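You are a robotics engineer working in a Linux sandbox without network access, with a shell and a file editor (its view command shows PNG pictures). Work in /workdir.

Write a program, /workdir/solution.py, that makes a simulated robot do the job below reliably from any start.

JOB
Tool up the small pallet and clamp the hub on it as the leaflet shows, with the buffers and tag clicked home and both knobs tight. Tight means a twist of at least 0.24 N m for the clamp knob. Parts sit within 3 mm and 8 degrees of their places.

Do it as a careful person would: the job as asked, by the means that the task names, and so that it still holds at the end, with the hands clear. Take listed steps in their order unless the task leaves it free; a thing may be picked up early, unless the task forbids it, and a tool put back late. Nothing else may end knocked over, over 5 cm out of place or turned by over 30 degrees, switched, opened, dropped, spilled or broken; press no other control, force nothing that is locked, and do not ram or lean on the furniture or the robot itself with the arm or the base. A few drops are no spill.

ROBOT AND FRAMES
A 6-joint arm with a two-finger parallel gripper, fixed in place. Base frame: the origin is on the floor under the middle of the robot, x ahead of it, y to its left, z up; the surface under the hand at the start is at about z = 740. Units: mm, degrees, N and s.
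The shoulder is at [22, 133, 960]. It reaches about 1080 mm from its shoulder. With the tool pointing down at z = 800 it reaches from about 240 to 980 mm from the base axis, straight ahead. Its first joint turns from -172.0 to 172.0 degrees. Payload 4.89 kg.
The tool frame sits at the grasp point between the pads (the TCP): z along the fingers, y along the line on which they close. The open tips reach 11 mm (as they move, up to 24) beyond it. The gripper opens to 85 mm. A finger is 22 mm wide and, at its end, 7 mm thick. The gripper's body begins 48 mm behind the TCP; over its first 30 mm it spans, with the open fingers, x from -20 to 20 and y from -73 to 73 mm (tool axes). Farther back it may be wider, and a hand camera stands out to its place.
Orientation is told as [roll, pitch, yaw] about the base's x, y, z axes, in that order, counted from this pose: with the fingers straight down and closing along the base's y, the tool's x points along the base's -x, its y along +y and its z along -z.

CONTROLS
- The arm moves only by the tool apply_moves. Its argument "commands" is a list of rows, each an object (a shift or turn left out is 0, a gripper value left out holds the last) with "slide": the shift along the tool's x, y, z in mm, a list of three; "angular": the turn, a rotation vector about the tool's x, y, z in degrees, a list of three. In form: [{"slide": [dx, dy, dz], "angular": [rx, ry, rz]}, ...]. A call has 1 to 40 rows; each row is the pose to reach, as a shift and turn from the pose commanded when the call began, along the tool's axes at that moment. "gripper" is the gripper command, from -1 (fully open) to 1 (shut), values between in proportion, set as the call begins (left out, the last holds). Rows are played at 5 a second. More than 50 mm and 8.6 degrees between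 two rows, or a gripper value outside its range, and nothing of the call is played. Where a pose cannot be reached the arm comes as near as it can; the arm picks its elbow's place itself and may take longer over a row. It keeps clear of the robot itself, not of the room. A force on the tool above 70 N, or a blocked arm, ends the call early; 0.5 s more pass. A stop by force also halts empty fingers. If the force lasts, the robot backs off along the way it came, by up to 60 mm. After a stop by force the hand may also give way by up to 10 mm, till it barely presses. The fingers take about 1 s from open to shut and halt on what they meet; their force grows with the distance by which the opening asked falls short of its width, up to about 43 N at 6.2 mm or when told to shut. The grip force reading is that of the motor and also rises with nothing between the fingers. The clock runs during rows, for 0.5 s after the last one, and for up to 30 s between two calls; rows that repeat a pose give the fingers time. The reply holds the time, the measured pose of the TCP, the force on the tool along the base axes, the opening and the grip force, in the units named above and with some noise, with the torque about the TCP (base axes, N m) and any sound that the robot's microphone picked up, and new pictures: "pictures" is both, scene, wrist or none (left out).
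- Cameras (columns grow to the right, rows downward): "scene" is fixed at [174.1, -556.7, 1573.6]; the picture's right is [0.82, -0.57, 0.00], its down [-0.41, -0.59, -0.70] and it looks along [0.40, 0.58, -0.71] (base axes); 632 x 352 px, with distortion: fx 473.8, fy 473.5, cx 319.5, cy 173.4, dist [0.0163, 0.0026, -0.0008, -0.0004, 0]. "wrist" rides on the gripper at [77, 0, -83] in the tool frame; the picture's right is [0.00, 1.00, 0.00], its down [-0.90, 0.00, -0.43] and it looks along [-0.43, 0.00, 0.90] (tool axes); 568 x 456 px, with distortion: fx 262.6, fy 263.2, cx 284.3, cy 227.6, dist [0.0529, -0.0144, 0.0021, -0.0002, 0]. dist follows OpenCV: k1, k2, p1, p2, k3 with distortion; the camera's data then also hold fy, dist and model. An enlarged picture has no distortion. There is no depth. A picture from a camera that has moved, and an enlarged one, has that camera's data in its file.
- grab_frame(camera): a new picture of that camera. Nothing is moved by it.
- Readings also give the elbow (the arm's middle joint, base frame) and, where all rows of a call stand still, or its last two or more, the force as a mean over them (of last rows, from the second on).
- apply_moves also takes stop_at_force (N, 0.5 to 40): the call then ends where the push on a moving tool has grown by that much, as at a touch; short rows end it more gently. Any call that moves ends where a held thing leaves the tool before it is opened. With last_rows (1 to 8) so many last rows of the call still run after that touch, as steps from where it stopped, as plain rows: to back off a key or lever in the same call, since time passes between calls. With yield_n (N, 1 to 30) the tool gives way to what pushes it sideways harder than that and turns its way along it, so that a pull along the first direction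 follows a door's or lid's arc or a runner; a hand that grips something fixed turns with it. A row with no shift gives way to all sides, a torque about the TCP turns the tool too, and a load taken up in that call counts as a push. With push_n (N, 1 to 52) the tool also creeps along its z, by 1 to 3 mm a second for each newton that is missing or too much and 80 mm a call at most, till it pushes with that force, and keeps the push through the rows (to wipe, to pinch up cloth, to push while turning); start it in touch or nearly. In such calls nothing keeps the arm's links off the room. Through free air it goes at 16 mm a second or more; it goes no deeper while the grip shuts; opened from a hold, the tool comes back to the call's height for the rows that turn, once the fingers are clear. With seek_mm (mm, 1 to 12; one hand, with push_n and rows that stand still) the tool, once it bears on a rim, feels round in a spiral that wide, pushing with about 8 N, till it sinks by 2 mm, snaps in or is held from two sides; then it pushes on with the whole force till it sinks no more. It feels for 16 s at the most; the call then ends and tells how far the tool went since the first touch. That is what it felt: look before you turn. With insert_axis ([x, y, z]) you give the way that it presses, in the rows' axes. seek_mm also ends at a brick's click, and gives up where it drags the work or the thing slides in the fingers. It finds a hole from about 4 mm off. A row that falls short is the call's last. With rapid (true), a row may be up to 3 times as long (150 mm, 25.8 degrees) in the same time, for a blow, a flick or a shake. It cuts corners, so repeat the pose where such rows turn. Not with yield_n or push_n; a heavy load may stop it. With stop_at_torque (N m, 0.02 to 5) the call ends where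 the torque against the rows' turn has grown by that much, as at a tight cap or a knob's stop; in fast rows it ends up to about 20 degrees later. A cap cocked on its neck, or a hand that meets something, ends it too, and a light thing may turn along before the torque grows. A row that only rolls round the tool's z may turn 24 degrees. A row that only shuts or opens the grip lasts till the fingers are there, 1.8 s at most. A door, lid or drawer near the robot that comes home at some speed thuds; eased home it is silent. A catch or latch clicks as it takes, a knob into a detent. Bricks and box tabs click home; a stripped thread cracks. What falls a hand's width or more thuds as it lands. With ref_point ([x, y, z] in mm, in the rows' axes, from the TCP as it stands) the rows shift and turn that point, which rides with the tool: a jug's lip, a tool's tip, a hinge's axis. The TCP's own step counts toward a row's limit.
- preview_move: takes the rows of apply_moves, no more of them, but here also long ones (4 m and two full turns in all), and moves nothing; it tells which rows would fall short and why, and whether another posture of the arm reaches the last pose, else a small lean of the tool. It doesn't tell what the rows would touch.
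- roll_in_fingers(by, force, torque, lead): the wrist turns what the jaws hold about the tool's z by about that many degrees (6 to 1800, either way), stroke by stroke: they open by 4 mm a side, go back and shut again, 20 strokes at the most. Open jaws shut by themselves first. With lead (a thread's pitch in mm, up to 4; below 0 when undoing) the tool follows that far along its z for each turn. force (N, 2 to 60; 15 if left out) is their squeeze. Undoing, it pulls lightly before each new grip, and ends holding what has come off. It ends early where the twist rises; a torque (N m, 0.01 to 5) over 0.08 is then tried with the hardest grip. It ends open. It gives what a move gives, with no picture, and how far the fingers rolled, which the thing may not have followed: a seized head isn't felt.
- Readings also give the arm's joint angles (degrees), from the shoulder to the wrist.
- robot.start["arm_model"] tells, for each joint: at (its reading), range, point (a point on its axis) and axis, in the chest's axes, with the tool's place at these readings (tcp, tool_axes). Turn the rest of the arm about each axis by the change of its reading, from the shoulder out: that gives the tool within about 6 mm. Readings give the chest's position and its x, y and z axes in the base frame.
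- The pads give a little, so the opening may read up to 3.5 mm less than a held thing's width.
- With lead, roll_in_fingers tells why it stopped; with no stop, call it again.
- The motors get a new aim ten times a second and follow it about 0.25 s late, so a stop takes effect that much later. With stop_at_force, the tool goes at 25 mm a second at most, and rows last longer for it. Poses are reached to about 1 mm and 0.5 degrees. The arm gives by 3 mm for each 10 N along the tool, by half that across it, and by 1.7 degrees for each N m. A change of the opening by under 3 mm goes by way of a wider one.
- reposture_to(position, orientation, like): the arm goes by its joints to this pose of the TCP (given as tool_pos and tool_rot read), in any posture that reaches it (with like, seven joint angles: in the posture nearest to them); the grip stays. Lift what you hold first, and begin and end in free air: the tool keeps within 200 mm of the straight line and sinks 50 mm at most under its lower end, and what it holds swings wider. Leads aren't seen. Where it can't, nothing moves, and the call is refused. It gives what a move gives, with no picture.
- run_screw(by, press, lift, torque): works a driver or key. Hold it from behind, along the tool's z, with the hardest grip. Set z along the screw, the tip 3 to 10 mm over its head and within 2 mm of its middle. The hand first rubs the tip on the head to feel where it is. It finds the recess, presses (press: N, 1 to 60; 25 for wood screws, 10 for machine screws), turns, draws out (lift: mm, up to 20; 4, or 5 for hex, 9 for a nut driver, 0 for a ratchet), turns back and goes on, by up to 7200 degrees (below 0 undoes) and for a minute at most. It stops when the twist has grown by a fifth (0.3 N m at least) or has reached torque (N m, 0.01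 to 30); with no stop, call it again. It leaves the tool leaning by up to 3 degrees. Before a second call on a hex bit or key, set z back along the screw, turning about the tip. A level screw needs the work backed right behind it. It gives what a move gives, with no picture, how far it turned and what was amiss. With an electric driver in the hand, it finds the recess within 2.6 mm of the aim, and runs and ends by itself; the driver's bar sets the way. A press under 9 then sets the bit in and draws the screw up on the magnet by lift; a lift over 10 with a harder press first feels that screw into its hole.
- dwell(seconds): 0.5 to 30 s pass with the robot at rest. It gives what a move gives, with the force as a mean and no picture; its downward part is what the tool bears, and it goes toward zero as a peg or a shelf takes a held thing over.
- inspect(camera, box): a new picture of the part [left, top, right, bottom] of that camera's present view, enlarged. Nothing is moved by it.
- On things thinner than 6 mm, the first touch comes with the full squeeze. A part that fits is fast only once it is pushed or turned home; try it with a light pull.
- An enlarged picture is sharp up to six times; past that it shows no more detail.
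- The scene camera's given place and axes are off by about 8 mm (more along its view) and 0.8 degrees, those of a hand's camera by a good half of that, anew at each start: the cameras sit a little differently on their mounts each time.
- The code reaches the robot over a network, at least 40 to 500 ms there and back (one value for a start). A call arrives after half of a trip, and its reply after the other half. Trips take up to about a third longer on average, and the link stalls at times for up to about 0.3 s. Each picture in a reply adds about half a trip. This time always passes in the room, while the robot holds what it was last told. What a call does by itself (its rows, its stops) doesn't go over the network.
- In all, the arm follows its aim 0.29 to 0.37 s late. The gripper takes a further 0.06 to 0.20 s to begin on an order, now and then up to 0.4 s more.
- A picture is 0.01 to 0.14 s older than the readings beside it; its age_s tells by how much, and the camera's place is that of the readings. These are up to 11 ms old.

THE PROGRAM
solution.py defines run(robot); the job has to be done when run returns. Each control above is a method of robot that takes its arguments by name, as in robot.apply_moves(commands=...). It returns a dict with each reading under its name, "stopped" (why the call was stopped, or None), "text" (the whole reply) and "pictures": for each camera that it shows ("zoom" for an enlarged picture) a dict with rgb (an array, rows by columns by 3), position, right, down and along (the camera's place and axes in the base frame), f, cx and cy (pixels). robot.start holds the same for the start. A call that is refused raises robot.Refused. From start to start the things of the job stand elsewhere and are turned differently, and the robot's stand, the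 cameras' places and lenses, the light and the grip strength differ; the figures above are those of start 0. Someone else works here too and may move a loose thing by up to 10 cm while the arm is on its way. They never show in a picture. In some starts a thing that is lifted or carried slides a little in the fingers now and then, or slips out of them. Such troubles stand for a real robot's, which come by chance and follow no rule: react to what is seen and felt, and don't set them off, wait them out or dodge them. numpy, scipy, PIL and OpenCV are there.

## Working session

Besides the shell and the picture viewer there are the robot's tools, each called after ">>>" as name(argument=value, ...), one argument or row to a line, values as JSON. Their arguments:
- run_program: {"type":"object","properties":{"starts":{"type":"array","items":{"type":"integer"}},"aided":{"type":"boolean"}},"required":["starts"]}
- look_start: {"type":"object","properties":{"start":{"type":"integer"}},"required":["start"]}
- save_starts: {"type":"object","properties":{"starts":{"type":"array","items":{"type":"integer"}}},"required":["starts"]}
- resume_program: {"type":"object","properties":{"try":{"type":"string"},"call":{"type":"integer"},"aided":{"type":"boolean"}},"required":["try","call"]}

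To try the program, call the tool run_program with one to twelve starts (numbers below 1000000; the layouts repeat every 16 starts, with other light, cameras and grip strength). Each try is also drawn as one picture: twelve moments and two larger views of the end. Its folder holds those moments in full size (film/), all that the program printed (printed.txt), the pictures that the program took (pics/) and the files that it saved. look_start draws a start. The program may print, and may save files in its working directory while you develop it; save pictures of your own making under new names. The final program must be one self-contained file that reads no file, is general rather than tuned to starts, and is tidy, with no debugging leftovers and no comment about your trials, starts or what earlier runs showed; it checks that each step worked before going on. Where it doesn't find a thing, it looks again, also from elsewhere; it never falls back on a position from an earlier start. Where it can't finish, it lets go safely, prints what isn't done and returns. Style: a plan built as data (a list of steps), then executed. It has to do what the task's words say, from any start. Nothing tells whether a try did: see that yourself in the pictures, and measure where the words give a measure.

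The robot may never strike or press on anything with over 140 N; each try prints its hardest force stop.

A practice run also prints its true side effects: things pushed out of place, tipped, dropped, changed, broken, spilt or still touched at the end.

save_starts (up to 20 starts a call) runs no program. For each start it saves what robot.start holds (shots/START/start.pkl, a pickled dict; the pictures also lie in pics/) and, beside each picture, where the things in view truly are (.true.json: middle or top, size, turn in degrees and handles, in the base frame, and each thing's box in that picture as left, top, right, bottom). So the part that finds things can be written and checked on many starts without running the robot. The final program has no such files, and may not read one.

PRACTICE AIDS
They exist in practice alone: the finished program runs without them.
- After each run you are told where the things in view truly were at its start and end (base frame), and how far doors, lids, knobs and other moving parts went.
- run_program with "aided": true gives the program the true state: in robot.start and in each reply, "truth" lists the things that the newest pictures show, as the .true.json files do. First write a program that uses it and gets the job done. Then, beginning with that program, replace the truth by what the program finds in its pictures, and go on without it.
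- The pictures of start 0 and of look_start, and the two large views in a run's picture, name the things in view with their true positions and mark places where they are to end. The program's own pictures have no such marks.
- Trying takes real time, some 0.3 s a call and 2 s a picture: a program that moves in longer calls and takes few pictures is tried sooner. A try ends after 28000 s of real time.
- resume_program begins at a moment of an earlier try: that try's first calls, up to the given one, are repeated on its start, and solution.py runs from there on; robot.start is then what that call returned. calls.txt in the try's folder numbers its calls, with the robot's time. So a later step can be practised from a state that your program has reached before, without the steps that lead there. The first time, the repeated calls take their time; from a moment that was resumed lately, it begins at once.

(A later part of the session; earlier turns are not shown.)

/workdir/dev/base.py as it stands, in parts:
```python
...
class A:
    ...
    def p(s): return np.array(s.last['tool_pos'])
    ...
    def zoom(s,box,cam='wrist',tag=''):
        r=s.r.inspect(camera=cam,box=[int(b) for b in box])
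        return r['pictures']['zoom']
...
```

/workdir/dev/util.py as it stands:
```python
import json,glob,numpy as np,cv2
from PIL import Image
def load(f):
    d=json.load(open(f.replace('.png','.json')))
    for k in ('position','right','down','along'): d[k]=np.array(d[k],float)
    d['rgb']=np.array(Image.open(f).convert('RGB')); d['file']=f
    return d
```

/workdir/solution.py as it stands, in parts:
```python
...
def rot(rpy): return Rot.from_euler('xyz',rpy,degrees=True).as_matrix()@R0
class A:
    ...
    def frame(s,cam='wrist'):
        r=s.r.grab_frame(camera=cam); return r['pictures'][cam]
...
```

View /workdir/pics/m.png

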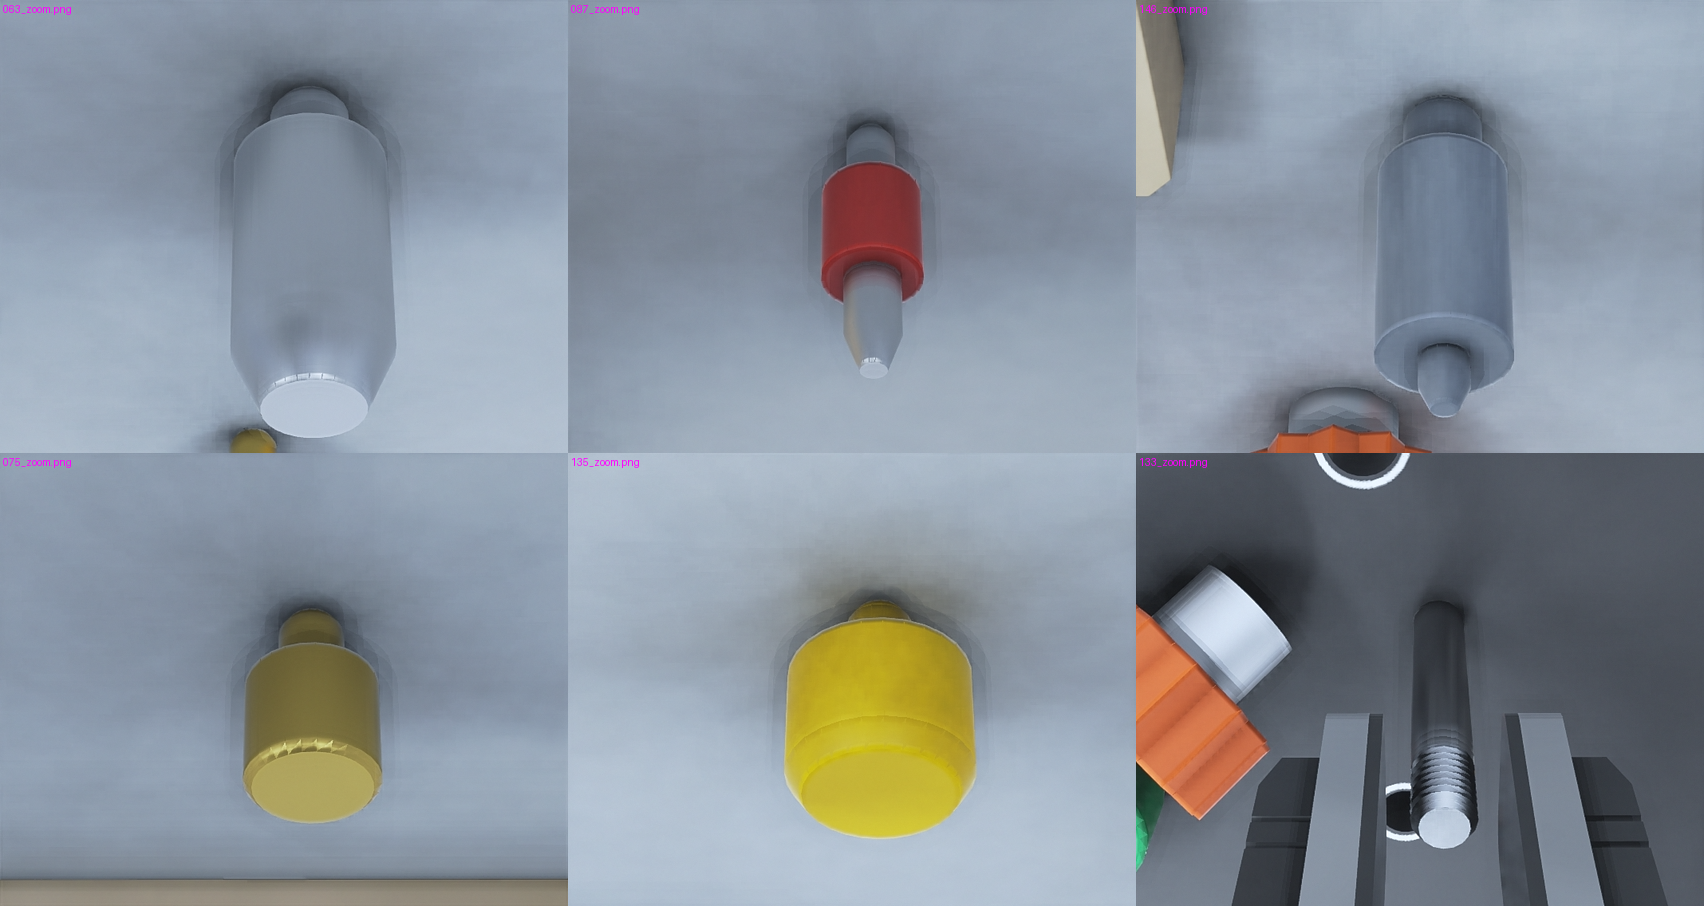

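```bash
cd /workdir; mkdir -p src; cat > src/00_head.py <<'E'
"""Tools up the small pallet and clamps the hub on it, in the order of the leaflet.

Things are found by fitting their edges to pictures of the wrist camera, which is first
calibrated on the pallet. Lengths are in mm, angles in degrees, poses are 4 x 4 matrices.
"""
import copy
from dataclasses import dataclass
from functools import cached_property

import cv2
import numpy as np
from scipy.optimize import least_squares
from scipy.spatial import ConvexHull, cKDTree
from scipy.spatial.transform import Rotation

UP = np.array([0.0, 0.0, 1.0])
TABLE_Z = 740.0


class Setback(Exception):
    """A step did not work this time, and may be tried again."""


# ---------------------------------------------------------------- poses

def pose(at=(0, 0, 0), rot=None):
    result = np.eye(4)
    result[:3, 3] = at
    if rot is not None:
        result[:3, :3] = rot
    return result


def turn(x=0.0, y=0.0, z=0.0):
    return Rotation.from_rotvec([x, y, z], degrees=True).as_matrix()


def rotvec(rot):
    return Rotation.from_matrix(rot[:3, :3]).as_rotvec(degrees=True)


def inverse(frame):
    return pose(-frame[:3, :3].T @ frame[:3, 3], frame[:3, :3].T)


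def carry(frame, points):
    return np.asarray(points, float) @ frame[:3, :3].T + frame[:3, 3]


def shifted(frame, by):
    return pose(frame[:3, 3] + by, frame[:3, :3])


def heading(vector):
    return np.degrees(np.arctan2(vector[1], vector[0]))


def lean(frame):
    """The angle between a frame's z and the vertical."""
    return np.degrees(np.arccos(np.clip(frame[2, 2], -1, 1)))


def wrap(angle, period=360.0):
    return (angle + period / 2) % period - period / 2


def length(vectors):
    return np.linalg.norm(vectors, axis=-1)


def unit(vectors):
    return vectors / np.maximum(length(vectors), 1e-9)[..., None]


def compass(count, start=0.0):
    """Level unit vectors, evenly spread."""
    angles = np.radians(start + np.arange(count) * 360 / count)
    return np.c_[np.cos(angles), np.sin(angles), np.zeros(count)]


def grid(centre, reach, step):
    """A level square of points, as rows (y) by columns (x) by 3."""
    ticks = np.arange(-round(reach / step), round(reach / step) + 1) * step
    x, y = np.meshgrid(ticks, ticks)
    return np.stack([x, y, 0 * x], -1) + np.asarray(centre, float)


E
cat > src/30_arm.py <<'E'
# ---------------------------------------------------------------- the arm

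POINTING_DOWN = np.diag([-1.0, 1.0, -1.0])


def tool_rotation(yaw, tilt=0.0, roll=0.0):
    """A positive tilt lowers the camera, a negative one raises it."""
    return turn(z=yaw) @ turn(y=-tilt) @ turn(x=roll) @ POINTING_DOWN


class Arm:
    """Moves the robot, and keeps track of the pose that it was last told."""

    def __init__(self, robot):
        self.robot = robot
        self.reply = robot.start
        self.aim = self.tool
        self.doubt = np.array([0.1, 0.05]) ** 2
        model = robot.start["arm_model"]
        points, axes = np.array(model["point"]), np.array(model["axis"])
        self.shoulder = points[0] + robot.start["chest position"]
        self.offset = (points[6] - points[0]) @ axes[1]
        self.upper_arm = length(np.cross(points[3] - points[1], axes[1]))
        self.forearm = length(np.cross(points[4] - points[3], axes[1]))
        self.wrist = abs((points[6] - points[5]) @ axes[5])
        self.hand = (model["tcp"] - points[5]) @ axes[6]
        self.roll_limit = min(np.abs(model["range"][6])) - 3

    @property
    def tool(self):
        roll, pitch, yaw = self.reply["tool_rot"]
        return pose(self.reply["tool_pos"], tool_rotation(yaw, -pitch, roll))

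    @property
    def opening(self):
        return self.reply["opening"]

    def bearing(self, point):
        return heading(point - self.shoulder)

    def radius(self, point):
        return length((point - self.shoulder)[..., :2])

    def around(self, radius, bearing, z):
        return np.r_[self.shoulder[:2] + radius * compass(1, bearing)[0, :2], z]

    def posture(self, tool):
        """The last joint's angle and balls that cover the links, or None out of reach."""
        along = tool[:3, 2]
        head = tool[:3, 3] - self.hand * along
        if self.radius(head) < 290:
            return None
        swing = self.bearing(head) - np.degrees(np.arcsin(self.offset / self.radius(head)))
        ahead, side = compass(4, swing)[:2]
        outward = unit(np.cross(along, side))
        wrist = head - self.wrist * outward - self.offset * side
        span = length(wrist - self.shoulder)
        roll = heading([-outward @ tool[:3, 0], outward @ tool[:3, 1]])
        if (not 200 < span < self.upper_arm + self.forearm - 4 or abs(along @ side) > 0.93
                or abs(roll) > self.roll_limit or (wrist - self.shoulder) @ ahead < 130):
            return None
        line = unit(wrist - self.shoulder)
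        foot = (self.upper_arm ** 2 - self.forearm ** 2 + span ** 2) / (2 * span)
        elbow = (self.shoulder + foot * line
                 + np.sqrt(self.upper_arm ** 2 - foot ** 2) * np.cross(line, side))
        centres = np.vstack([np.linspace(wrist, elbow, 10),
                             np.linspace(wrist - 25 * side, wrist + self.offset * side, 6),
                             np.linspace(head - (self.wrist + 25) * outward, head, 5),
                             np.linspace(head - 25 * along, head + 100 * along, 5)])
        return roll, np.c_[centres, np.full(len(centres), 47.0)]

    def sweep(self, start, end):
        """Poses from start to end, round the base, that keep the wrist off its stops."""
        def coordinates(tool):
            roll, pitch, yaw = Rotation.from_matrix(
                tool[:3, :3] @ POINTING_DOWN).as_euler("xyz", degrees=True)
            at, posture = tool[:3, 3], self.posture(tool)
            joint = posture[0] if posture else self.reply["joint angles"][-1]
            spin = wrap(yaw - self.bearing(at) + joint) - joint
            return np.array([self.radius(at), self.bearing(at), at[2], spin, -pitch, roll])

        first, last = coordinates(start), coordinates(end)
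        count = 2 + int(np.max(np.abs(last - first) / [15, 1.5, 15, 8, 5, 5]))
        return [pose(self.around(radius, bearing, z), tool_rotation(bearing + spin, tilt, roll))
                for radius, bearing, z, spin, tilt, roll in np.linspace(first, last, count)[1:]]

    def follow(self, path, pace=36.0, **options):
        """Goes through the poses at up to pace mm a row; tells why it stopped, if it did."""
        path = [self.aim] + list(path)
        legs = [inverse(a) @ b for a, b in zip(path, path[1:])]
        ends = np.cumsum([0] + [max(length(leg[:3, 3]) / pace, length(rotvec(leg)) / 7.5, 1e-6)
                                for leg in legs])
        easing = [gap / pace for gap in (0.0, 0.4, 3.0, 12.0, 30.0)
                  if gap / pace < min(1, ends[-1] / 2)]
        cruise = np.linspace(easing[-1], ends[-1] - easing[-1],
                             2 + int(ends[-1] - 2 * easing[-1]))[1:-1]
        rows = []
        for moment in np.r_[easing[1:], cruise, ends[-1] - easing[::-1]]:
            leg = min(np.searchsorted(ends, moment), len(legs)) - 1
            share = (moment - ends[leg]) / (ends[leg + 1] - ends[leg])
            rows.append(path[leg] @ pose(share * legs[leg][:3, 3],
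                                         turn(*share * rotvec(legs[leg]))))
        while rows:
            steps = [inverse(self.aim) @ row for row in rows[:40]]
            count = next((i for i, step in enumerate(steps) if length(rotvec(step)) > 150), 40)
            commands = [{"slide": step[:3, 3].tolist(), "angular": rotvec(step).tolist()}
                        for step in steps[:count]]
            self.reply = self.robot.apply_moves(commands=commands, **options)
            if self.reply["stopped"]:
                self.forget_aim()
                return self.reply["stopped"]
            self.doubt += [(0.02 + 0.002 * length(commands[-1]["slide"])) ** 2, 1e-5]
            self.aim, rows = rows[:count][-1], rows[count:]
        return self.correct_aim()

    def forget_aim(self):
        self.aim, self.doubt = self.tool, np.array([1.0, 0.4]) ** 2

    def correct_aim(self):
        """Averages the scatter of single moves out of what is known of the commanded pose."""
        miss = inverse(self.aim) @ self.tool
        if length(miss[:3, 3]) > 3.5 or length(rotvec(miss)) > 2:
            self.forget_aim()
            return "the pose was not reached"
        gain = self.doubt / (self.doubt + np.array([0.35, 0.15]) ** 2)
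        self.aim = self.aim @ pose(gain[0] * miss[:3, 3], turn(*gain[1] * rotvec(miss)))
        self.doubt *= 1 - gain
        return None

    def go(self, path, pace=36.0, **options):
        stopped = self.follow(path, pace, **options)
        if stopped:
            raise Setback(f"a move ended early ({stopped})")

    def grip(self, width):
        command = float(np.clip(1 - width / 42.5, -1, 1))
        self.reply = self.robot.apply_moves(commands=[{}], gripper=command)

    def rest(self):
        self.reply = self.robot.dwell(seconds=0.5)


E
cat src/00_head.py src/30_arm.py > solution.py; cat >> solution.py <<'E'
def run(robot):
    arm=Arm(robot)
    s=robot.start['pictures']['scene']
    mid=s['position']+s['along']*(TABLE_Z-s['position'][2])/s['along'][2]
    b=arm.bearing(mid); print(mid,b)
    for rad,bs in ((440,(-42,0,42)),(630,(48,16,-16,-48)),(820,(-48,-24,0,24,48))):
        for db in bs:
            T=pose(arm.around(rad,b+db,1055),tool_rotation(b+db))
            st=arm.follow(arm.sweep(arm.aim,T))
            if st: print(st)
            arm.rest()
            for x in (0,284): robot.inspect(camera='wrist',box=[x,57,x+284,285])
E
```

```text
(no output)
```

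>>> run_program(
  starts=[3,5,6],
)

```text
start 3: the program ran to its end; ended at 61 s after 48 calls; force stops 0; side effects: none; picture: runs/008_start3/film.png
truly, at the start (base frame, mm): small pallet middle [578.0, 498.0, 773.0], turned -45.0 degrees; rest pad middle [543.0, 717.0, 752.0], turned -59.0 degrees; rest pad middle [370.0, 572.0, 752.0], turned 113.0 degrees; rest pad middle [232.0, 648.0, 752.0], turned -62.0 degrees; centre pin middle [289.0, 857.0, 763.0], turned 150.0 degrees; index pin middle [306.0, 409.0, 758.0], turned -2.0 degrees; heel post middle [756.0, 414.0, 762.0], turned 107.0 degrees; strap clamp middle [427.0, 425.0, 746.0], turned 172.0 degrees; heel post middle [730.0, 174.0, 762.0], turned 138.0 degrees; strap clamp middle [985.0, 310.0, 746.0], turned -39.0 degrees; flanged hub middle [405.0, 851.0, 756.0], turned -44.0 degrees; corner buffer middle [686.0, 558.0, 753.0], turned -92.0 degrees; corner buffer middle [866.0, 152.0, 753.0], turned -50.0 degrees; corner buffer middle [537.0, 186.0, 753.0], turned 48.0 degrees; corner buffer middle [909.0, 413.0, 753.0], turned 51.0 degrees; data tag middle [583.0, 316.0, 750.0], turned 4.0 degrees
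truly, at the end (base frame, mm): small pallet middle [578.0, 498.0, 773.0], turned -45.0 degrees; rest pad middle [543.0, 717.0, 752.0], turned -59.0 degrees; rest pad middle [370.0, 572.0, 752.0], turned 113.0 degrees; rest pad middle [232.0, 648.0, 752.0], turned -62.0 degrees; centre pin middle [289.0, 857.0, 763.0], turned 150.0 degrees; index pin middle [306.0, 409.0, 758.0], turned -2.0 degrees; heel post middle [756.0, 414.0, 762.0], turned 107.0 degrees; strap clamp middle [427.0, 425.0, 746.0], turned 172.0 degrees; heel post middle [730.0, 174.0, 762.0], turned 138.0 degrees; strap clamp middle [985.0, 310.0, 746.0], turned -39.0 degrees; flanged hub middle [405.0, 851.0, 756.0], turned -44.0 degrees; corner buffer middle [686.0, 558.0, 753.0], turned -92.0 degrees; corner buffer middle [866.0, 152.0, 753.0], turned -50.0 degrees; corner buffer middle [537.0, 186.0, 753.0], turned 48.0 degrees; corner buffer middle [909.0, 413.0, 753.0], turned 51.0 degrees; data tag middle [583.0, 316.0, 750.0], turned 4.0 degrees
[555.28518599 479.09483787 740.        ] 44.04825332868099

start 5: the program ran to its end; ended at 74 s after 48 calls; force stops 0; side effects: none; picture: runs/008_start5/film.png
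truly, at the start (base frame, mm): small pallet middle [710.0, 300.0, 773.0], turned -90.0 degrees; rest pad middle [479.0, 332.0, 752.0], turned 178.0 degrees; rest pad middle [554.0, 280.0, 752.0], turned -71.0 degrees; rest pad middle [651.0, 475.0, 752.0], turned -130.0 degrees; centre pin middle [803.0, 487.0, 763.0], turned 77.0 degrees; index pin middle [489.0, 297.0, 758.0], turned -21.0 degrees; heel post middle [506.0, 80.0, 762.0], turned -146.0 degrees; strap clamp middle [448.0, 532.0, 746.0], turned -72.0 degrees; heel post middle [930.0, 63.0, 762.0], turned -61.0 degrees; strap clamp middle [500.0, 166.0, 746.0], turned -41.0 degrees; flanged hub middle [835.0, 705.0, 756.0], turned -83.0 degrees; corner buffer middle [720.0, -161.0, 753.0], turned -152.0 degrees; corner buffer middle [559.0, 347.0, 753.0], turned 4.0 degrees; corner buffer middle [516.0, -32.0, 753.0], turned -177.0 degrees; corner buffer middle [833.0, 244.0, 753.0], turned -61.0 degrees; data tag middle [765.0, 131.0, 750.0], turned -142.0 degrees
truly, at the end (base frame, mm): small pallet middle [710.0, 300.0, 773.0], turned -90.0 degrees; rest pad middle [479.0, 332.0, 752.0], turned 178.0 degrees; rest pad middle [554.0, 280.0, 752.0], turned -71.0 degrees; rest pad middle [651.0, 475.0, 752.0], turned -130.0 degrees; centre pin middle [803.0, 487.0, 763.0], turned 77.0 degrees; heel post middle [506.0, 80.0, 762.0], turned -146.0 degrees; strap clamp middle [448.0, 532.0, 746.0], turned -72.0 degrees; heel post middle [930.0, 63.0, 762.0], turned -61.0 degrees; strap clamp middle [500.0, 166.0, 746.0], turned -41.0 degrees; flanged hub middle [835.0, 705.0, 756.0], turned -83.0 degrees; corner buffer middle [720.0, -161.0, 753.0], turned -152.0 degrees; corner buffer middle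 [559.0, 347.0, 753.0], turned 4.0 degrees; corner buffer middle [516.0, -32.0, 753.0], turned -177.0 degrees; corner buffer middle [833.0, 244.0, 753.0], turned -61.0 degrees; data tag middle [765.0, 131.0, 750.0], turned -142.0 degrees; clamp knob middle [819.0, 546.0, 753.0], turned -116.0 degrees
[763.75685252 324.11084665 740.        ] 24.72142315175742

start 6: the program ran to its end; ended at 67 s after 48 calls; force stops 0; side effects: none; picture: runs/008_start6/film.png
truly, at the start (base frame, mm): small pallet middle [656.0, 210.0, 773.0], turned -3.0 degrees; rest pad middle [502.0, 339.0, 752.0], turned -139.0 degrees; rest pad middle [832.0, 310.0, 752.0], turned 0.0 degrees; rest pad middle [746.0, 384.0, 752.0], turned 175.0 degrees; centre pin middle [919.0, 448.0, 763.0], turned -27.0 degrees; index pin middle [602.0, 381.0, 758.0], turned -166.0 degrees; heel post middle [520.0, -59.0, 762.0], turned 13.0 degrees; strap clamp middle [833.0, 627.0, 746.0], turned -152.0 degrees; heel post middle [745.0, -206.0, 762.0], turned -95.0 degrees; strap clamp middle [487.0, 48.0, 746.0], turned 44.0 degrees; flanged hub middle [825.0, 495.0, 756.0], turned -99.0 degrees; corner buffer middle [829.0, -18.0, 753.0], turned 32.0 degrees; corner buffer middle [645.0, -200.0, 753.0], turned 88.0 degrees; corner buffer middle [826.0, 157.0, 753.0], turned -156.0 degrees; corner buffer middle [563.0, -39.0, 753.0], turned -119.0 degrees; data tag middle [605.0, 36.0, 750.0], turned -142.0 degrees
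truly, at the end (base frame, mm): small pallet middle [656.0, 210.0, 773.0], turned -3.0 degrees; rest pad middle [502.0, 339.0, 752.0], turned -139.0 degrees; rest pad middle [832.0, 310.0, 752.0], turned 0.0 degrees; rest pad middle [746.0, 384.0, 752.0], turned 175.0 degrees; centre pin middle [919.0, 448.0, 763.0], turned -27.0 degrees; index pin middle [602.0, 381.0, 758.0], turned -166.0 degrees; heel post middle [520.0, -59.0, 762.0], turned 13.0 degrees; strap clamp middle [833.0, 627.0, 746.0], turned -152.0 degrees; heel post middle [745.0, -206.0, 762.0], turned -95.0 degrees; strap clamp middle [487.0, 48.0, 746.0], turned 44.0 degrees; flanged hub middle [825.0, 495.0, 756.0], turned -99.0 degrees; corner buffer middle [829.0, -18.0, 753.0], turned 32.0 degrees; corner buffer middle [645.0, -200.0, 753.0], turned 88.0 degrees; corner buffer middle [826.0, 157.0, 753.0], turned -156.0 degrees; corner buffer middle [563.0, -39.0, 753.0], turned -119.0 degrees; data tag middle [605.0, 36.0, 750.0], turned -142.0 degrees
[729.37118553  83.10413481 740.        ] 7.077202667489722
```

```bash
cd /workdir; cat > src/10_shapes.py <<'E'
# ---------------------------------------------------------------- shapes

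def circle_edge(radius, z, at=(0, 0), bright=0):
    """Edge rows: point, tangent, and the way to the brighter side where that is known."""
    spokes = compass(int(np.clip(4 * radius, 8, 60)))
    return np.c_[radius * spokes + [*at, z], np.cross(UP, spokes), bright * spokes]


def line_edge(start, end, spacing, bright=0):
    count = max(2, int(length(end - start) / spacing))
    points = np.linspace(start, end, 2 * count + 1)[1::2]
    tangent = np.tile(unit(end - start), (count, 1))
    return np.c_[points, tangent, bright * np.cross(tangent, UP)]


class Shape:
    """A turned profile [(radius, z)] and/or a prism (corners, low, high), with its edges."""

    def __init__(self, profile=(), prism=None, circles=(), dark=False):
        self.profile = np.array(profile, float).reshape(-1, 2)
        self.prism = prism
        edges = [circle_edge(*circle) for circle in circles]
        hull = [radius * compass(24) + z * UP for radius, z in self.profile]
        if prism:
            corners, low, high = prism
            corners = np.c_[corners, np.zeros(len(corners))]
            corners = corners[np.argsort(heading(corners.T))]
            following = np.roll(corners, -1, 0)
            self.sectors = heading(corners.T)
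            self.walls = unit(np.cross(following - corners, UP))
            self.wall_gaps = (self.walls * corners).sum(1)
            for z in (low, high):
                hull.append(corners + z * UP)
                edges += [line_edge(a + z * UP, b + z * UP, 4 if dark else 2, dark)
                          for a, b in zip(corners, following)]
        self.edges = np.vstack(edges)
        self.hull = np.vstack(hull)
        self.height = self.hull[:, 2].max()
        self.middle = (self.hull[:, 2].min() + self.height) / 2 * UP
        self.size = length(self.hull - self.middle).max()

    def holds(self, points, inset=0.12):
        """Which points lie inside."""
        z = points[..., 2]
        inside = np.zeros(z.shape, bool)
        if len(self.profile):
            radii, levels = self.profile.T
            limit = np.minimum(np.interp(z - inset, levels, radii, 0, 0),
                               np.interp(z + inset, levels, radii, 0, 0))
            inside |= np.hypot(points[..., 0], points[..., 1]) < limit - inset
        if self.prism:
            wall = np.searchsorted(self.sectors, heading(np.moveaxis(points, -1, 0))) - 1
            inside |= (((points * self.walls[wall]).sum(-1) < self.wall_gaps[wall] - inset)
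                       & (z > self.prism[1] + inset) & (z < self.prism[2] - inset))
        return inside

    def hides(self, points, eye):
        """Which points the shape hides from the eye."""
        rays = unit(eye - points)
        nearest = ((self.middle - points) * rays).sum(1)
        half = self.size ** 2 - length(self.middle - points) ** 2 + nearest ** 2
        passing = np.flatnonzero((half > 0) & (nearest + np.sqrt(np.abs(half)) > 0.5))
        nearest, half = nearest[passing, None], np.sqrt(half[passing, None])
        entry = np.maximum(nearest - half, 0.5)
        steps = entry + (nearest + half - entry) * np.linspace(0, 1, 24) ** 1.7
        hidden = np.zeros(len(points), bool)
        hidden[passing] = self.holds(
            points[passing, None] + steps[..., None] * rays[passing, None]).any(1)
        return hidden

    def outline(self, eye):
        """Edge rows of the creases, and of the lines where the eye grazes a turned face."""
        rows = [self.edges]
        for (r0, z0), (r1, z1) in zip(self.profile, self.profile[1:]):
            if z1 - z0 < 2:
                continue
            graze = (r0 + (r1 - r0) * (eye[2] - z0) / (z1 - z0)) / max(length(eye[:2]), 1e-6)
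            for sign in (-1, 1) if abs(graze) < 0.9 else ():
                spoke = compass(1, heading(eye) + sign * np.degrees(np.arccos(graze)))[0]
                start, end = r0 * spoke + z0 * UP, r1 * spoke + z1 * UP
                across = length(np.cross(unit(end - start), unit(eye - start)))
                rows.append(line_edge(start, end, 1.2 / max(across, 0.05)))
        return np.vstack(rows)

    @cached_property
    def skin(self):
        """Points all over the surface."""
        ticks = [np.arange(low - 1.5, high + 3, 3.0)
                 for low, high in zip(self.hull.min(0), self.hull.max(0))]
        points = np.stack(np.meshgrid(*ticks), -1).reshape(-1, 3)
        shell = points[self.holds(points, 0) & ~self.holds(points, 2.5)]
        bands = [np.interp(z, *self.profile.T[::-1]) * compass(16) + z * UP
                 for z in (np.linspace(*self.profile[[0, -1], 1], 16) if len(self.profile) else ())]
        return np.vstack([shell, self.edges[:, :3], *bands])

    @cached_property
    def lies(self):
        """The poses, other than upright, in which the shape can rest on a level surface."""
        rim = self.hull[:, 1:] if not len(self.profile) else self.hull[:, ::2]
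        hull = ConvexHull(rim)
        result = []
        for (a, b), (*normal, gap) in zip(rim[hull.simplices], hull.equations):
            balance = (self.middle[1:] * 1.15 - a) @ unit(b - a)
            if (normal[0] > -1e-6 and normal[1] > -0.99 and length(b - a) > 7
                    and -2 < balance < length(b - a) + 2):
                result.append(pose(-gap * UP, turn(x=-90 - heading(normal))))
        return result


def box(size_x, size_y, low, high):
    corners = [(x * size_x / 2, y * size_y / 2) for x in (-1, 1) for y in (-1, 1)]
    return Shape(prism=(corners, low, high))


def mirrored(corners):
    return [(x, side * y) for x, y in corners for side in (-1, 1)]


@dataclass(frozen=True, eq=False)
class Part:
    name: str
    shape: Shape
    colour: str
    width: float           # between the fingers
    waist: float           # the height at which it is held
    period: float = 0      # the turn after which it looks the same; 0 if it is round
    flats: float = 0       # the turn between the ways in which it can be held; 0 for any


BUFFER = Part("corner buffer", Shape(
    [(3.2, 0), (4, 1.2), (4, 9), (10.4, 9), (11, 9.8), (11, 23), (9, 27)],
    circles=[(3.9, 1.2), (10.9, 9.8), (10.95, 23), (9, 26.8)]), "yellow", 22, 17.5)
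TAG = Part("data tag", Shape(
    [(5, 0), (6, 1.2), (6, 8), (12.6, 8), (13, 8.5), (13, 20), (12, 21)],
    circles=[(5.9, 1.2), (12.9, 8.3), (12.95, 19.9), (9.2, 21), (8.2, 21), (6, 21), (5, 21)]),
    "green", 26, 16)
CENTRE_PIN = Part("centre pin", Shape(
    [(4, 0), (5, 1.5), (5, 9), (8.6, 9), (9.5, 10.3), (9.5, 38), (6, 46)],
    circles=[(4.9, 1.5), (9.4, 10.3), (9.5, 38), (5.9, 46)]), "grey", 19, 26)
INDEX_PIN = Part("index pin", Shape(
    [(2.2, 0), (3, 1), (3, 9), (5.2, 9), (6, 10), (6, 22.4), (5.4, 23), (3.3, 23), (3.3, 31),
     (1.5, 36)], circles=[(2.9, 1), (5.95, 10), (5.95, 22.5), (1.5, 36)]), "red", 12, 17.5)
REST_PAD = Part("rest pad", Shape(
    [(3.2, 0), (4, 1.2), (4, 9), (7.2, 9), (8, 9.8), (8, 23.7), (7, 25)],
    circles=[(3.9, 1.2), (7.95, 9.8), (7.95, 23.7), (7, 25)]), "brass", 16, 17.5)
HEEL_POST = Part("heel post", Shape(
    [(4, 0), (5, 1.2), (5, 9), (7, 9), (8, 10), (8, 36.4), (7.6, 37), (3, 37), (3, 41), (1.5, 44)],
    circles=[(4.9, 1.2), (7.9, 10), (7.8, 36.8), (3, 37), (1.5, 44)]), "grey", 16, 26)
HUB = Part("flanged hub", Shape(
    [(47.7, 0), (47.9, 12), (20, 12), (20, 32)],
    circles=[(47.7, 0), (47.8, 12), (19.9, 32), (10.1, 32, (0, 0), 1)]
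    + [(4.1, 12, 35 * spoke[:2], 1) for spoke in compass(4)]), "grey", 40, 21, period=90)
STRAP = Part("strap clamp", Shape(
    prism=(mirrored([(-36.8, 6), (-25, 11.9), (35, 11.9), (36.8, 10)]), 0, 12),
    circles=[(4.9, 12, (-7, 0), 1), (4, 12, (25, 0), 1)]), "blue", 24, 7.5, period=360, flats=180)
KNOB = Part("clamp knob", Shape(
    [(9, 0), (9, 12)], prism=(np.r_[16.9 * compass(12, 15), 15.3 * compass(12)][:, :2], 12, 26),
    circles=[(9, 0), (4.3, 0), (4.3, 26)]), "orange", 33, 18.5, period=30, flats=30)

DECK = 16.0  # the height of the pallet's top
CORNER_HOLES = [(-106, -68), (106, -68), (106, 68), (-106, 68)]
TAG_HOLE, CENTRE_HOLE, INDEX_HOLE = (-56, -66), (0, 0), (0, -35)
PAD_HOLES = [(0, 36), (-31.18, -18), (31.18, -18)]
POST_HOLES = [(-96, 0), (96, 0)]
STUDS = [(-64, 0), (64, 0)]
RINGS = ([(hole, 5.55) for hole in CORNER_HOLES + PAD_HOLES]
         + [(hole, 6.55) for hole in POST_HOLES + [CENTRE_HOLE]]
         + [(TAG_HOLE, 7.55), (INDEX_HOLE, 4.55)])
PLATE = Shape(
    prism=(mirrored([(-125, 77.5), (-115, 87.5), (115, 87.5), (125, 77.5)]), 0, DECK), dark=True,
    circles=[(radius - 0.75 * side, DECK, hole, side) for hole, radius in RINGS for side in (-1, 1)])
STUD = Shape([(4, 0), (4, 47.6), (3.1, 49)], circles=[(3.1, 49)])
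BARE_PALLET = [(PLATE, pose())] + [(STUD, pose((*stud, DECK))) for stud in STUDS]


def alone(part):
    """A model is a list of shapes with their poses; this is the model of one part."""
    return [(part.shape, pose())]


E
cat > src/20_vision.py <<'E'
# ---------------------------------------------------------------- pictures

COLOURS = {  # hue, its tolerance, the least and the most saturation
    "yellow": (52, 14, 0.5, 1), "brass": (48, 14, 0.35, 0.9), "green": (140, 35, 0.25, 1),
    "red": (0, 14, 0.45, 1), "orange": (18, 13, 0.45, 1), "blue": (220, 22, 0.3, 1),
    "grey": (0, 181, 0, 0.28)}
FINGER, KNUCKLE, LINKAGE = box(22, 14, -38, 0), box(28, 26, -54, -36), box(40, 60, -100, -52)


def finger_reach(opening):
    """How far the fingertips stand beyond the tool point."""
    return np.interp(opening, [0, 20, 34, 50, 68, 85], [24, 24.1, 23.2, 21, 17, 11])


def finger_model(tool, opening):
    return [(shape, tool @ pose((0, side * (opening / 2 + shape.hull[:, 1].max()),
                                 finger_reach(opening))))
            for shape in (FINGER, KNUCKLE, LINKAGE) for side in (-1, 1)]


def sample(image, pixels):
    """The image's values at pixels of any shape; zero outside."""
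    flat = pixels.reshape(-1, 2).astype(np.float32)
    padded = np.pad(flat, ((0, 512 - len(flat) % 512), (0, 0))).reshape(-1, 512, 2)
    values = cv2.remap(image, padded, None, cv2.INTER_LINEAR).reshape(-1, *image.shape[2:])
    return values[:len(flat)].reshape(*pixels.shape[:-1], *image.shape[2:])


class View:
    """An undistorted picture with its camera, and the shapes known to stand in its way."""

    def __init__(self, picture, mount, tint, screens=()):
        self.rgb = np.asarray(picture["rgb"], np.float32) / np.float32(tint)
        axes = np.c_[picture["right"], picture["down"], picture["along"]]
        self.given = pose(picture["position"], Rotation.from_matrix(axes).as_matrix())
        self.given_f = picture["f"]
        self.centre = np.array([picture["cx"], picture["cy"]])
        self.screens = list(screens)
        self.cache = {}
        self.remount(mount)

    def remount(self, mount):
        """Corrects the camera by a shift, a turn and a change of focal length in per cent."""
        self.camera = self.given @ pose(mount[:3], turn(*mount[3:6]))
        self.eye = self.camera[:3, 3]
        self.f = self.given_f * (1 + mount[6] / 100)
        return self

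    def behind(self, screens):
        other = copy.copy(self)
        other.screens = self.screens + list(screens)
        return other

    def project(self, points):
        local = (points - self.eye) @ self.camera[:3, :3]
        return self.centre + self.f * local[..., :2] / np.maximum(local[..., 2:], 1)

    def rays(self, pixels):
        local = np.c_[(pixels - self.centre) / self.f, np.ones(len(pixels))]
        return unit(local) @ self.camera[:3, :3].T

    def scale(self, point):
        """Pixels to the mm."""
        return self.f / max((point - self.eye) @ self.camera[:3, 2], 1)

    def frames(self, points, border=3):
        pixels = self.project(points)
        return ((pixels > border) & (pixels < np.array(self.rgb.shape[1::-1]) - 1 - border)).all(-1)

    def shows(self, points, screens=()):
        seen = self.frames(points)
        for shape, frame in [*screens, *self.screens]:
            back = inverse(frame)
            seen[seen] = ~shape.hides(carry(back, points[seen]), carry(back, self.eye))
        return seen

    def contour(self, model, frame, count=None):
        """The model's edge points in sight, their normals in the picture, and their polarity."""
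        placed = [(shape, frame @ place) for shape, place in model]
        rows = []
        for shape, place in placed:
            own = shape.outline(carry(inverse(place), self.eye)).reshape(-1, 3, 3) @ place[:3, :3].T
            own[:, 0] += place[:3, 3]
            rows.append(own)
        rows = np.vstack(rows)
        rows = rows[::max(1, len(rows) // count) if count else 1]
        points, tangents, brighter = rows[self.shows(rows[:, 0], placed)].transpose(1, 0, 2)
        pixels = self.project(points)
        normals = unit(self.project(points + 0.1 * tangents) - pixels)[:, ::-1] * [1, -1]
        polarity = np.sign(((self.project(points + 0.1 * brighter) - pixels) * normals).sum(1))
        return points, normals, polarity * brighter.any(1)

    def colour(self, name):
        """A mask of the pixels of that colour."""
        if name not in self.cache:
            smooth = cv2.GaussianBlur(self.rgb, (0, 0), 0.8)
            hue, saturation, value = cv2.split(cv2.cvtColor(smooth, cv2.COLOR_RGB2HSV))
            middle, tolerance, least, most = COLOURS[name]
            self.cache[name] = np.float32((np.abs(wrap(hue - middle)) < tolerance) & (value > 22)
                                          & (saturation >= least) & (saturation <= most))
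        return self.cache[name]

    def edge_field(self, blur):
        """Edges as vectors at twice their angle, each no longer than one, spread by blur px."""
        octave = round(2 * np.log2(max(blur, 0.7))) / 2
        if octave not in self.cache:
            blur = 2 ** octave
            smooth = cv2.GaussianBlur(self.rgb, (0, 0), blur)
            gx, gy = (cv2.Sobel(smooth, -1, *order) * (blur / 8) for order in ((1, 0), (0, 1)))
            power = (gx ** 2 + gy ** 2).sum(2)
            field = np.dstack([(gx ** 2 - gy ** 2).sum(2), (2 * gx * gy).sum(2)])
            self.cache[octave] = np.float32(field / (power + 1.5 + 4 * np.median(power))[..., None])
        return self.cache[octave]

    def find_edges(self, points, normals, polarity, reach):
        """How far along each normal the best edge lies, in px, and how distinct it is."""
        count = int(np.ceil(reach * 2)) + 2
        steps = np.arange(-count, count + 1) / 2
        pixels = self.project(points)[:, None] + steps[:, None] * normals[:, None]
        sideways = normals[:, None, ::-1] * [1, -1]
        if "smooth" not in self.cache:
            self.cache["smooth"] = cv2.GaussianBlur(self.rgb, (0, 0), 0.7)
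        profile = sum(sample(self.cache["smooth"], pixels + k * sideways) for k in (-1, 0, 1)) / 3
        slope = profile[:, 2:] - profile[:, :-2]
        strength = np.sqrt((slope ** 2).mean(2)) * (slope.sum(2) * polarity[:, None] >= 0)
        before, here, after = strength[:, :-2], strength[:, 1:-1], strength[:, 2:]
        merit = np.sqrt(here) * (here >= before) * (here > after)
        best = np.arange(len(points)), (merit * np.exp(-(steps[2:-2] / reach) ** 2)).argmax(1)
        bend = np.maximum(2 * here[best] - before[best] - after[best], 1e-6)
        offsets = steps[2:-2][best[1]] + np.clip((after[best] - before[best]) / bend, -1, 1) / 4
        power = merit[best] ** 4
        return offsets, power / (power + 2.5)


def match(views, model, frame, reach, step, count=70):
    """Slides the model over a level square; gives its best score and the pose there."""
    shifts = grid((0, 0, 0), reach, step).reshape(-1, 3)
    total, weight = np.zeros(len(shifts)), 0.15 * count
    for view in views:
        points, normals, _ = view.contour(model, frame, count)
        if len(points):
            field = view.edge_field(0.5 * step * view.scale(frame[:3, 3]))
            doubled = np.c_[normals[:, 0] ** 2 - normals[:, 1] ** 2, 2 * normals.prod(1)]
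            total += np.einsum("spk,pk->s", sample(field, view.project(points + shifts[:, None])),
                               doubled)
            weight += len(points)
    return total.max() / weight, shifted(frame, shifts[total.argmax()])


def fit(views, model, frame, slack, reaches=(1.5, 0.8, 0.4, 0.4), axes=None):
    """Draws the model onto the edges in the views; gives the share found and the pose.

    slack tells how far it may be off along and about each of the axes (by default the
    base's, at the model's origin).
    """
    axes = pose(frame[:3, 3]) if axes is None else axes
    stiffness = 1 / np.maximum(slack, 1e-4) ** 2
    change, share, now = np.zeros(6), 0.0, frame
    for reach in reaches:
        slopes, gaps, weights, spreads = [], [], [], []
        for view in views:
            points, normals, polarity = view.contour(model, now)
            if not len(points):
                continue
            scale = view.scale(points.mean(0))
            offsets, distinct = view.find_edges(points, normals, polarity, max(reach * scale, 1.5))
            ways = [np.broadcast_to(axis, points.shape) for axis in axes[:3, :3].T]
            ways += [np.radians(np.cross(axis, points - axes[:3, 3])) for axis in axes[:3, :3].T]
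            moves = view.project(points + 0.01 * np.array(ways)) - view.project(points)
            slopes.append((moves * normals).sum(2).T / 0.01 / scale)
            gaps.append(offsets / scale)
            weights.append(distinct)
            spreads.append(np.full(len(points), max(0.45 * reach, 0.6 / scale)))
        if not slopes:
            return 0.0, frame
        slopes, gaps, weights, spreads = map(np.concatenate, (slopes, gaps, weights, spreads))
        step = np.zeros(6)
        for _ in range(6):
            trust = weights / (spreads ** 2 + (gaps - slopes @ step) ** 2) / 4
            step = np.linalg.solve((slopes.T * trust) @ slopes + np.diag(stiffness),
                                   slopes.T @ (trust * gaps) - stiffness * change)
        change += step
        share = np.sum(weights * np.exp(-((gaps - slopes @ step) / spreads) ** 2 / 4))
        share /= len(gaps) + 5
        now = axes @ pose(change[:3], turn(*change[3:])) @ inverse(axes) @ frame
    return share, now


def blend(views, images, points):
    """The mean over the views of each one's image at these points, and how many show them."""
    total, count = 0, 0
    for view, image in zip(views, images):
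        pixels = view.project(points)
        total = total + sample(image, pixels)
        count = count + sample(np.ones_like(image), pixels)
    return total / np.maximum(count, 1), count


def peaks(values, spacing, least, most):
    """The indices of the highest local maxima of a map."""
    tops = (values == cv2.dilate(values, np.ones((spacing, spacing)))) & (values > least)
    chosen = []
    for index in sorted(map(tuple, np.argwhere(tops)), key=lambda index: -values[index]):
        if len(chosen) < most and all(length(np.subtract(index, c)) > spacing / 2 for c in chosen):
            chosen.append(index)
    return chosen


def likely_spots(views, part, centre, reach):
    """Places where the part's colour shows, or for a grey part, grey edges."""
    points = grid(centre + min(part.shape.height / 2, 15) * UP, reach, 3.0)
    masks = [view.colour(part.colour) for view in views]
    if part.colour == "grey":
        masks = [cv2.erode(mask, np.ones((5, 5))) * length(view.edge_field(1.0))
                 for view, mask in zip(views, masks)]
    amount = blend(views, masks, points)[0]
    blur = part.shape.size / 9
    spot = cv2.GaussianBlur(amount, (0, 0), blur) - cv2.GaussianBlur(amount, (0, 0), 3 * blur)
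    most = (50 if part.colour == "grey" else 20) if reach > 200 else 8
    return [points[index] for index in peaks(spot, 7, 0.03, most)]


def colour_share(views, part, frame):
    """How much of the part's place in the views has its colour."""
    points = carry(frame, 0.36 * part.width * compass(8) + part.waist * UP)
    return blend(views, [view.colour(part.colour) for view in views], points)[0].mean()


def detect(views, part, centre, reach, rests=(pose(),)):
    """Scored poses, best first, of the part resting in the given ways round about centre."""
    found = []
    for spot in likely_spots(views, part, centre, reach):
        near = sorted((view for view in views if view.frames(spot, 12)),
                      key=lambda view: length(view.eye - spot))[:4]
        if not near:
            continue
        tries = []
        for rest in rests:
            period = part.period if abs(rest[2, 2]) > 0.99 else 360
            base = shifted(rest, -carry(rest, part.shape.middle) * [1, 1, 0])
            tries += [pose((*spot[:2], centre[2]), turn(z=yaw)) @ base
                      for yaw in np.arange(0, max(period, 1), 10 if period == 30 else 15)]
        rough = [match(near[:3], alone(part), frame, 6 + 0.4 * part.shape.size, 2.0, 50)
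                 for frame in tries]
        fine = []
        for _, frame in sorted(rough, key=lambda entry: -entry[0])[:3]:
            middle = pose(carry(frame, part.shape.middle))
            fine += [match(near, alone(part), middle @ pose(rot=turn(z=yaw)) @ inverse(middle)
                           @ frame, 2.4, 0.8, 200)
                     for yaw in ((-6, -3, 0, 3, 6) if len(tries) > 1 else (0,))]
        score, frame = max(fine, key=lambda entry: entry[0])
        found.append((score * min(1, 0.2 + 2 * colour_share(near, part, frame)), frame))
    distinct = []
    for score, frame in sorted(found, key=lambda entry: -entry[0]):
        middle = carry(frame, part.shape.middle)
        if all(length(middle - carry(other, part.shape.middle)) > 0.9 * part.width
               for _, other in distinct):
            distinct.append((score, frame))
    return distinct


E
cat > dev/lib.py <<'E'
import sys,glob,json,time,pickle; sys.path.insert(0,'/workdir/dev')
from util import *
np.set_printoptions(suppress=True,linewidth=170,precision=2)
for f in sorted(glob.glob('/workdir/src/[0-8]*.py')): exec(compile(open(f).read(),f,'exec'))
ALL=[BUFFER,TAG,CENTRE_PIN,INDEX_PIN,REST_PAD,HEEL_POST,HUB,STRAP,KNOB]
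def truth(i):
    T={}
    for c in ('scene','wrist'):
        for t in json.load(open(f'/workdir/shots/{i%16}/pics/000_{c}.true.json'))['things']: T[(t['name'],tuple(t['centre']))]=t
    return list(T.values())
def draw(view,model,frame,im=None,col=(255,0,255)):
    im=np.clip(view.rgb,0,255).astype(np.uint8) if im is None else im
    P,_,_=view.contour(model,frame)
    for u,v in view.project(P): cv2.circle(im,(int(round(u*8)),int(round(v*8))),6,col,-1,cv2.LINE_AA,3)
    return im
def sheet(ims,cols,out='/workdir/pics/m.png',scale=1):
    ims=list(ims)+[0*ims[0]]*(-len(ims)%cols)
    im=np.vstack([np.hstack(ims[i:i+cols]) for i in range(0,len(ims),cols)])
    if scale!=1: im=cv2.resize(im,None,fx=scale,fy=scale,interpolation=cv2.INTER_AREA)
    Image.fromarray(im).save(out)
E
cat > dev/t_survey.py <<'E'
exec(open('/workdir/dev/lib.py').read())
for d in sys.argv[1:]:
    s=int(d.split('start')[1]); pics=[load(f) for f in sorted(glob.glob(d+'/pics/*zoom.png'))][:24]
    t=np.median(np.vstack([p['rgb'][::4,::4].reshape(-1,3)/(1+p['rgb'][::4,::4].reshape(-1,3).mean(1,keepdims=True)) for p in pics]),0); t/=t.mean()
    V=[View(p,np.zeros(7),t) for p in pics]; T=truth(s); c=np.array([*T[0]['centre'][:2],740.])
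    print(d,t)
    for part in ALL:
        t0=time.time(); F=detect(V,part,c,700)
        C=np.array([t['centre'] for t in T if t['name']==part.name] or [[0,0,0]]*2)
        print('  ',part.name,round(time.time()-t0,1),len(F),' '.join(f"{sc:.2f}:{length(C[:,:2]-fr[:2,3]).min():.0f}" for sc,fr in F[:len(C)+3]))
    g=grid(c,600,1.5); im=blend(V,[v.rgb for v in V],g)[0]; Image.fromarray(np.clip(im,0,255).astype(np.uint8)).save('/workdir/pics/m.png')
E
python3 dev/t_survey.py runs/008_start{3,5,6}
```

```text
runs/008_start3 [0.97 1.01 1.02]
   corner buffer 1.1 19 0.72:5 0.70:6 0.69:6 0.60:5 0.38:311 0.32:206 0.31:457
   data tag 0.3 3 0.70:7 0.08:306 0.03:410
   centre pin 1.1 45 0.30:816 0.23:987 0.23:513 0.23:459
   index pin 0.4 17 0.38:6 0.14:560 0.13:532 0.12:520
   rest pad 0.3 19 0.54:6 0.54:5 0.53:6 0.50:655 0.49:427 0.47:221
   heel post 0.5 43 0.32:7 0.29:746 0.27:396 0.24:298 0.23:370
   flanged hub 3.7 47 0.50:6 0.24:545 0.22:192 0.21:878
   strap clamp 1.2 14 0.73:6 0.64:6 0.44:822 0.34:132 0.30:130
   clamp knob 0.9 11 0.50:907 0.47:611 0.09:982 0.07:1070 0.06:1018
runs/008_start5 [0.97 0.99 1.04]
   corner buffer 0.9 19 0.65:8 0.61:8 0.61:9 0.57:6 0.41:71 0.38:89 0.32:151
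   data tag 0.3 7 0.53:6 0.19:380 0.08:126 0.06:380
   centre pin 1.0 43 0.36:692 0.35:507 0.34:162 0.34:242
   index pin 0.3 18 0.32:10 0.18:442 0.16:436 0.15:466
   rest pad 0.3 16 0.55:9 0.50:8 0.44:8 0.42:274 0.39:67 0.37:471
   heel post 0.5 41 0.30:921 0.29:825 0.28:6 0.28:427 0.25:522
   flanged hub 3.7 47 0.77:9 0.26:492 0.21:804 0.20:913
   strap clamp 1.9 19 0.64:8 0.57:9 0.41:454 0.40:599 0.34:570
   clamp knob 0.8 12 0.53:802 0.38:979 0.07:1021 0.05:972 0.05:1008
runs/008_start6 [0.98 0.98 1.04]
   corner buffer 0.9 17 0.69:1 0.63:3 0.61:2 0.58:3 0.34:242 0.34:155 0.32:375
   data tag 0.3 6 0.77:0 0.07:388 0.05:276 0.04:530
   centre pin 0.9 40 0.30:268 0.30:659 0.27:643 0.24:675
   index pin 0.4 19 0.34:1 0.21:335 0.21:360 0.13:342
   rest pad 0.3 18 0.54:1 0.52:380 0.51:2 0.51:150 0.50:542 0.50:0
   heel post 0.5 37 0.35:1 0.31:2 0.23:959 0.20:448 0.18:676
   flanged hub 3.9 45 0.52:7 0.20:826 0.19:583 0.18:181
   strap clamp 1.7 18 0.60:6 0.59:4 0.36:602 0.34:465 0.32:554
   clamp knob 0.8 12 0.51:722 0.45:903 0.06:958 0.05:1008 0.05:890
```

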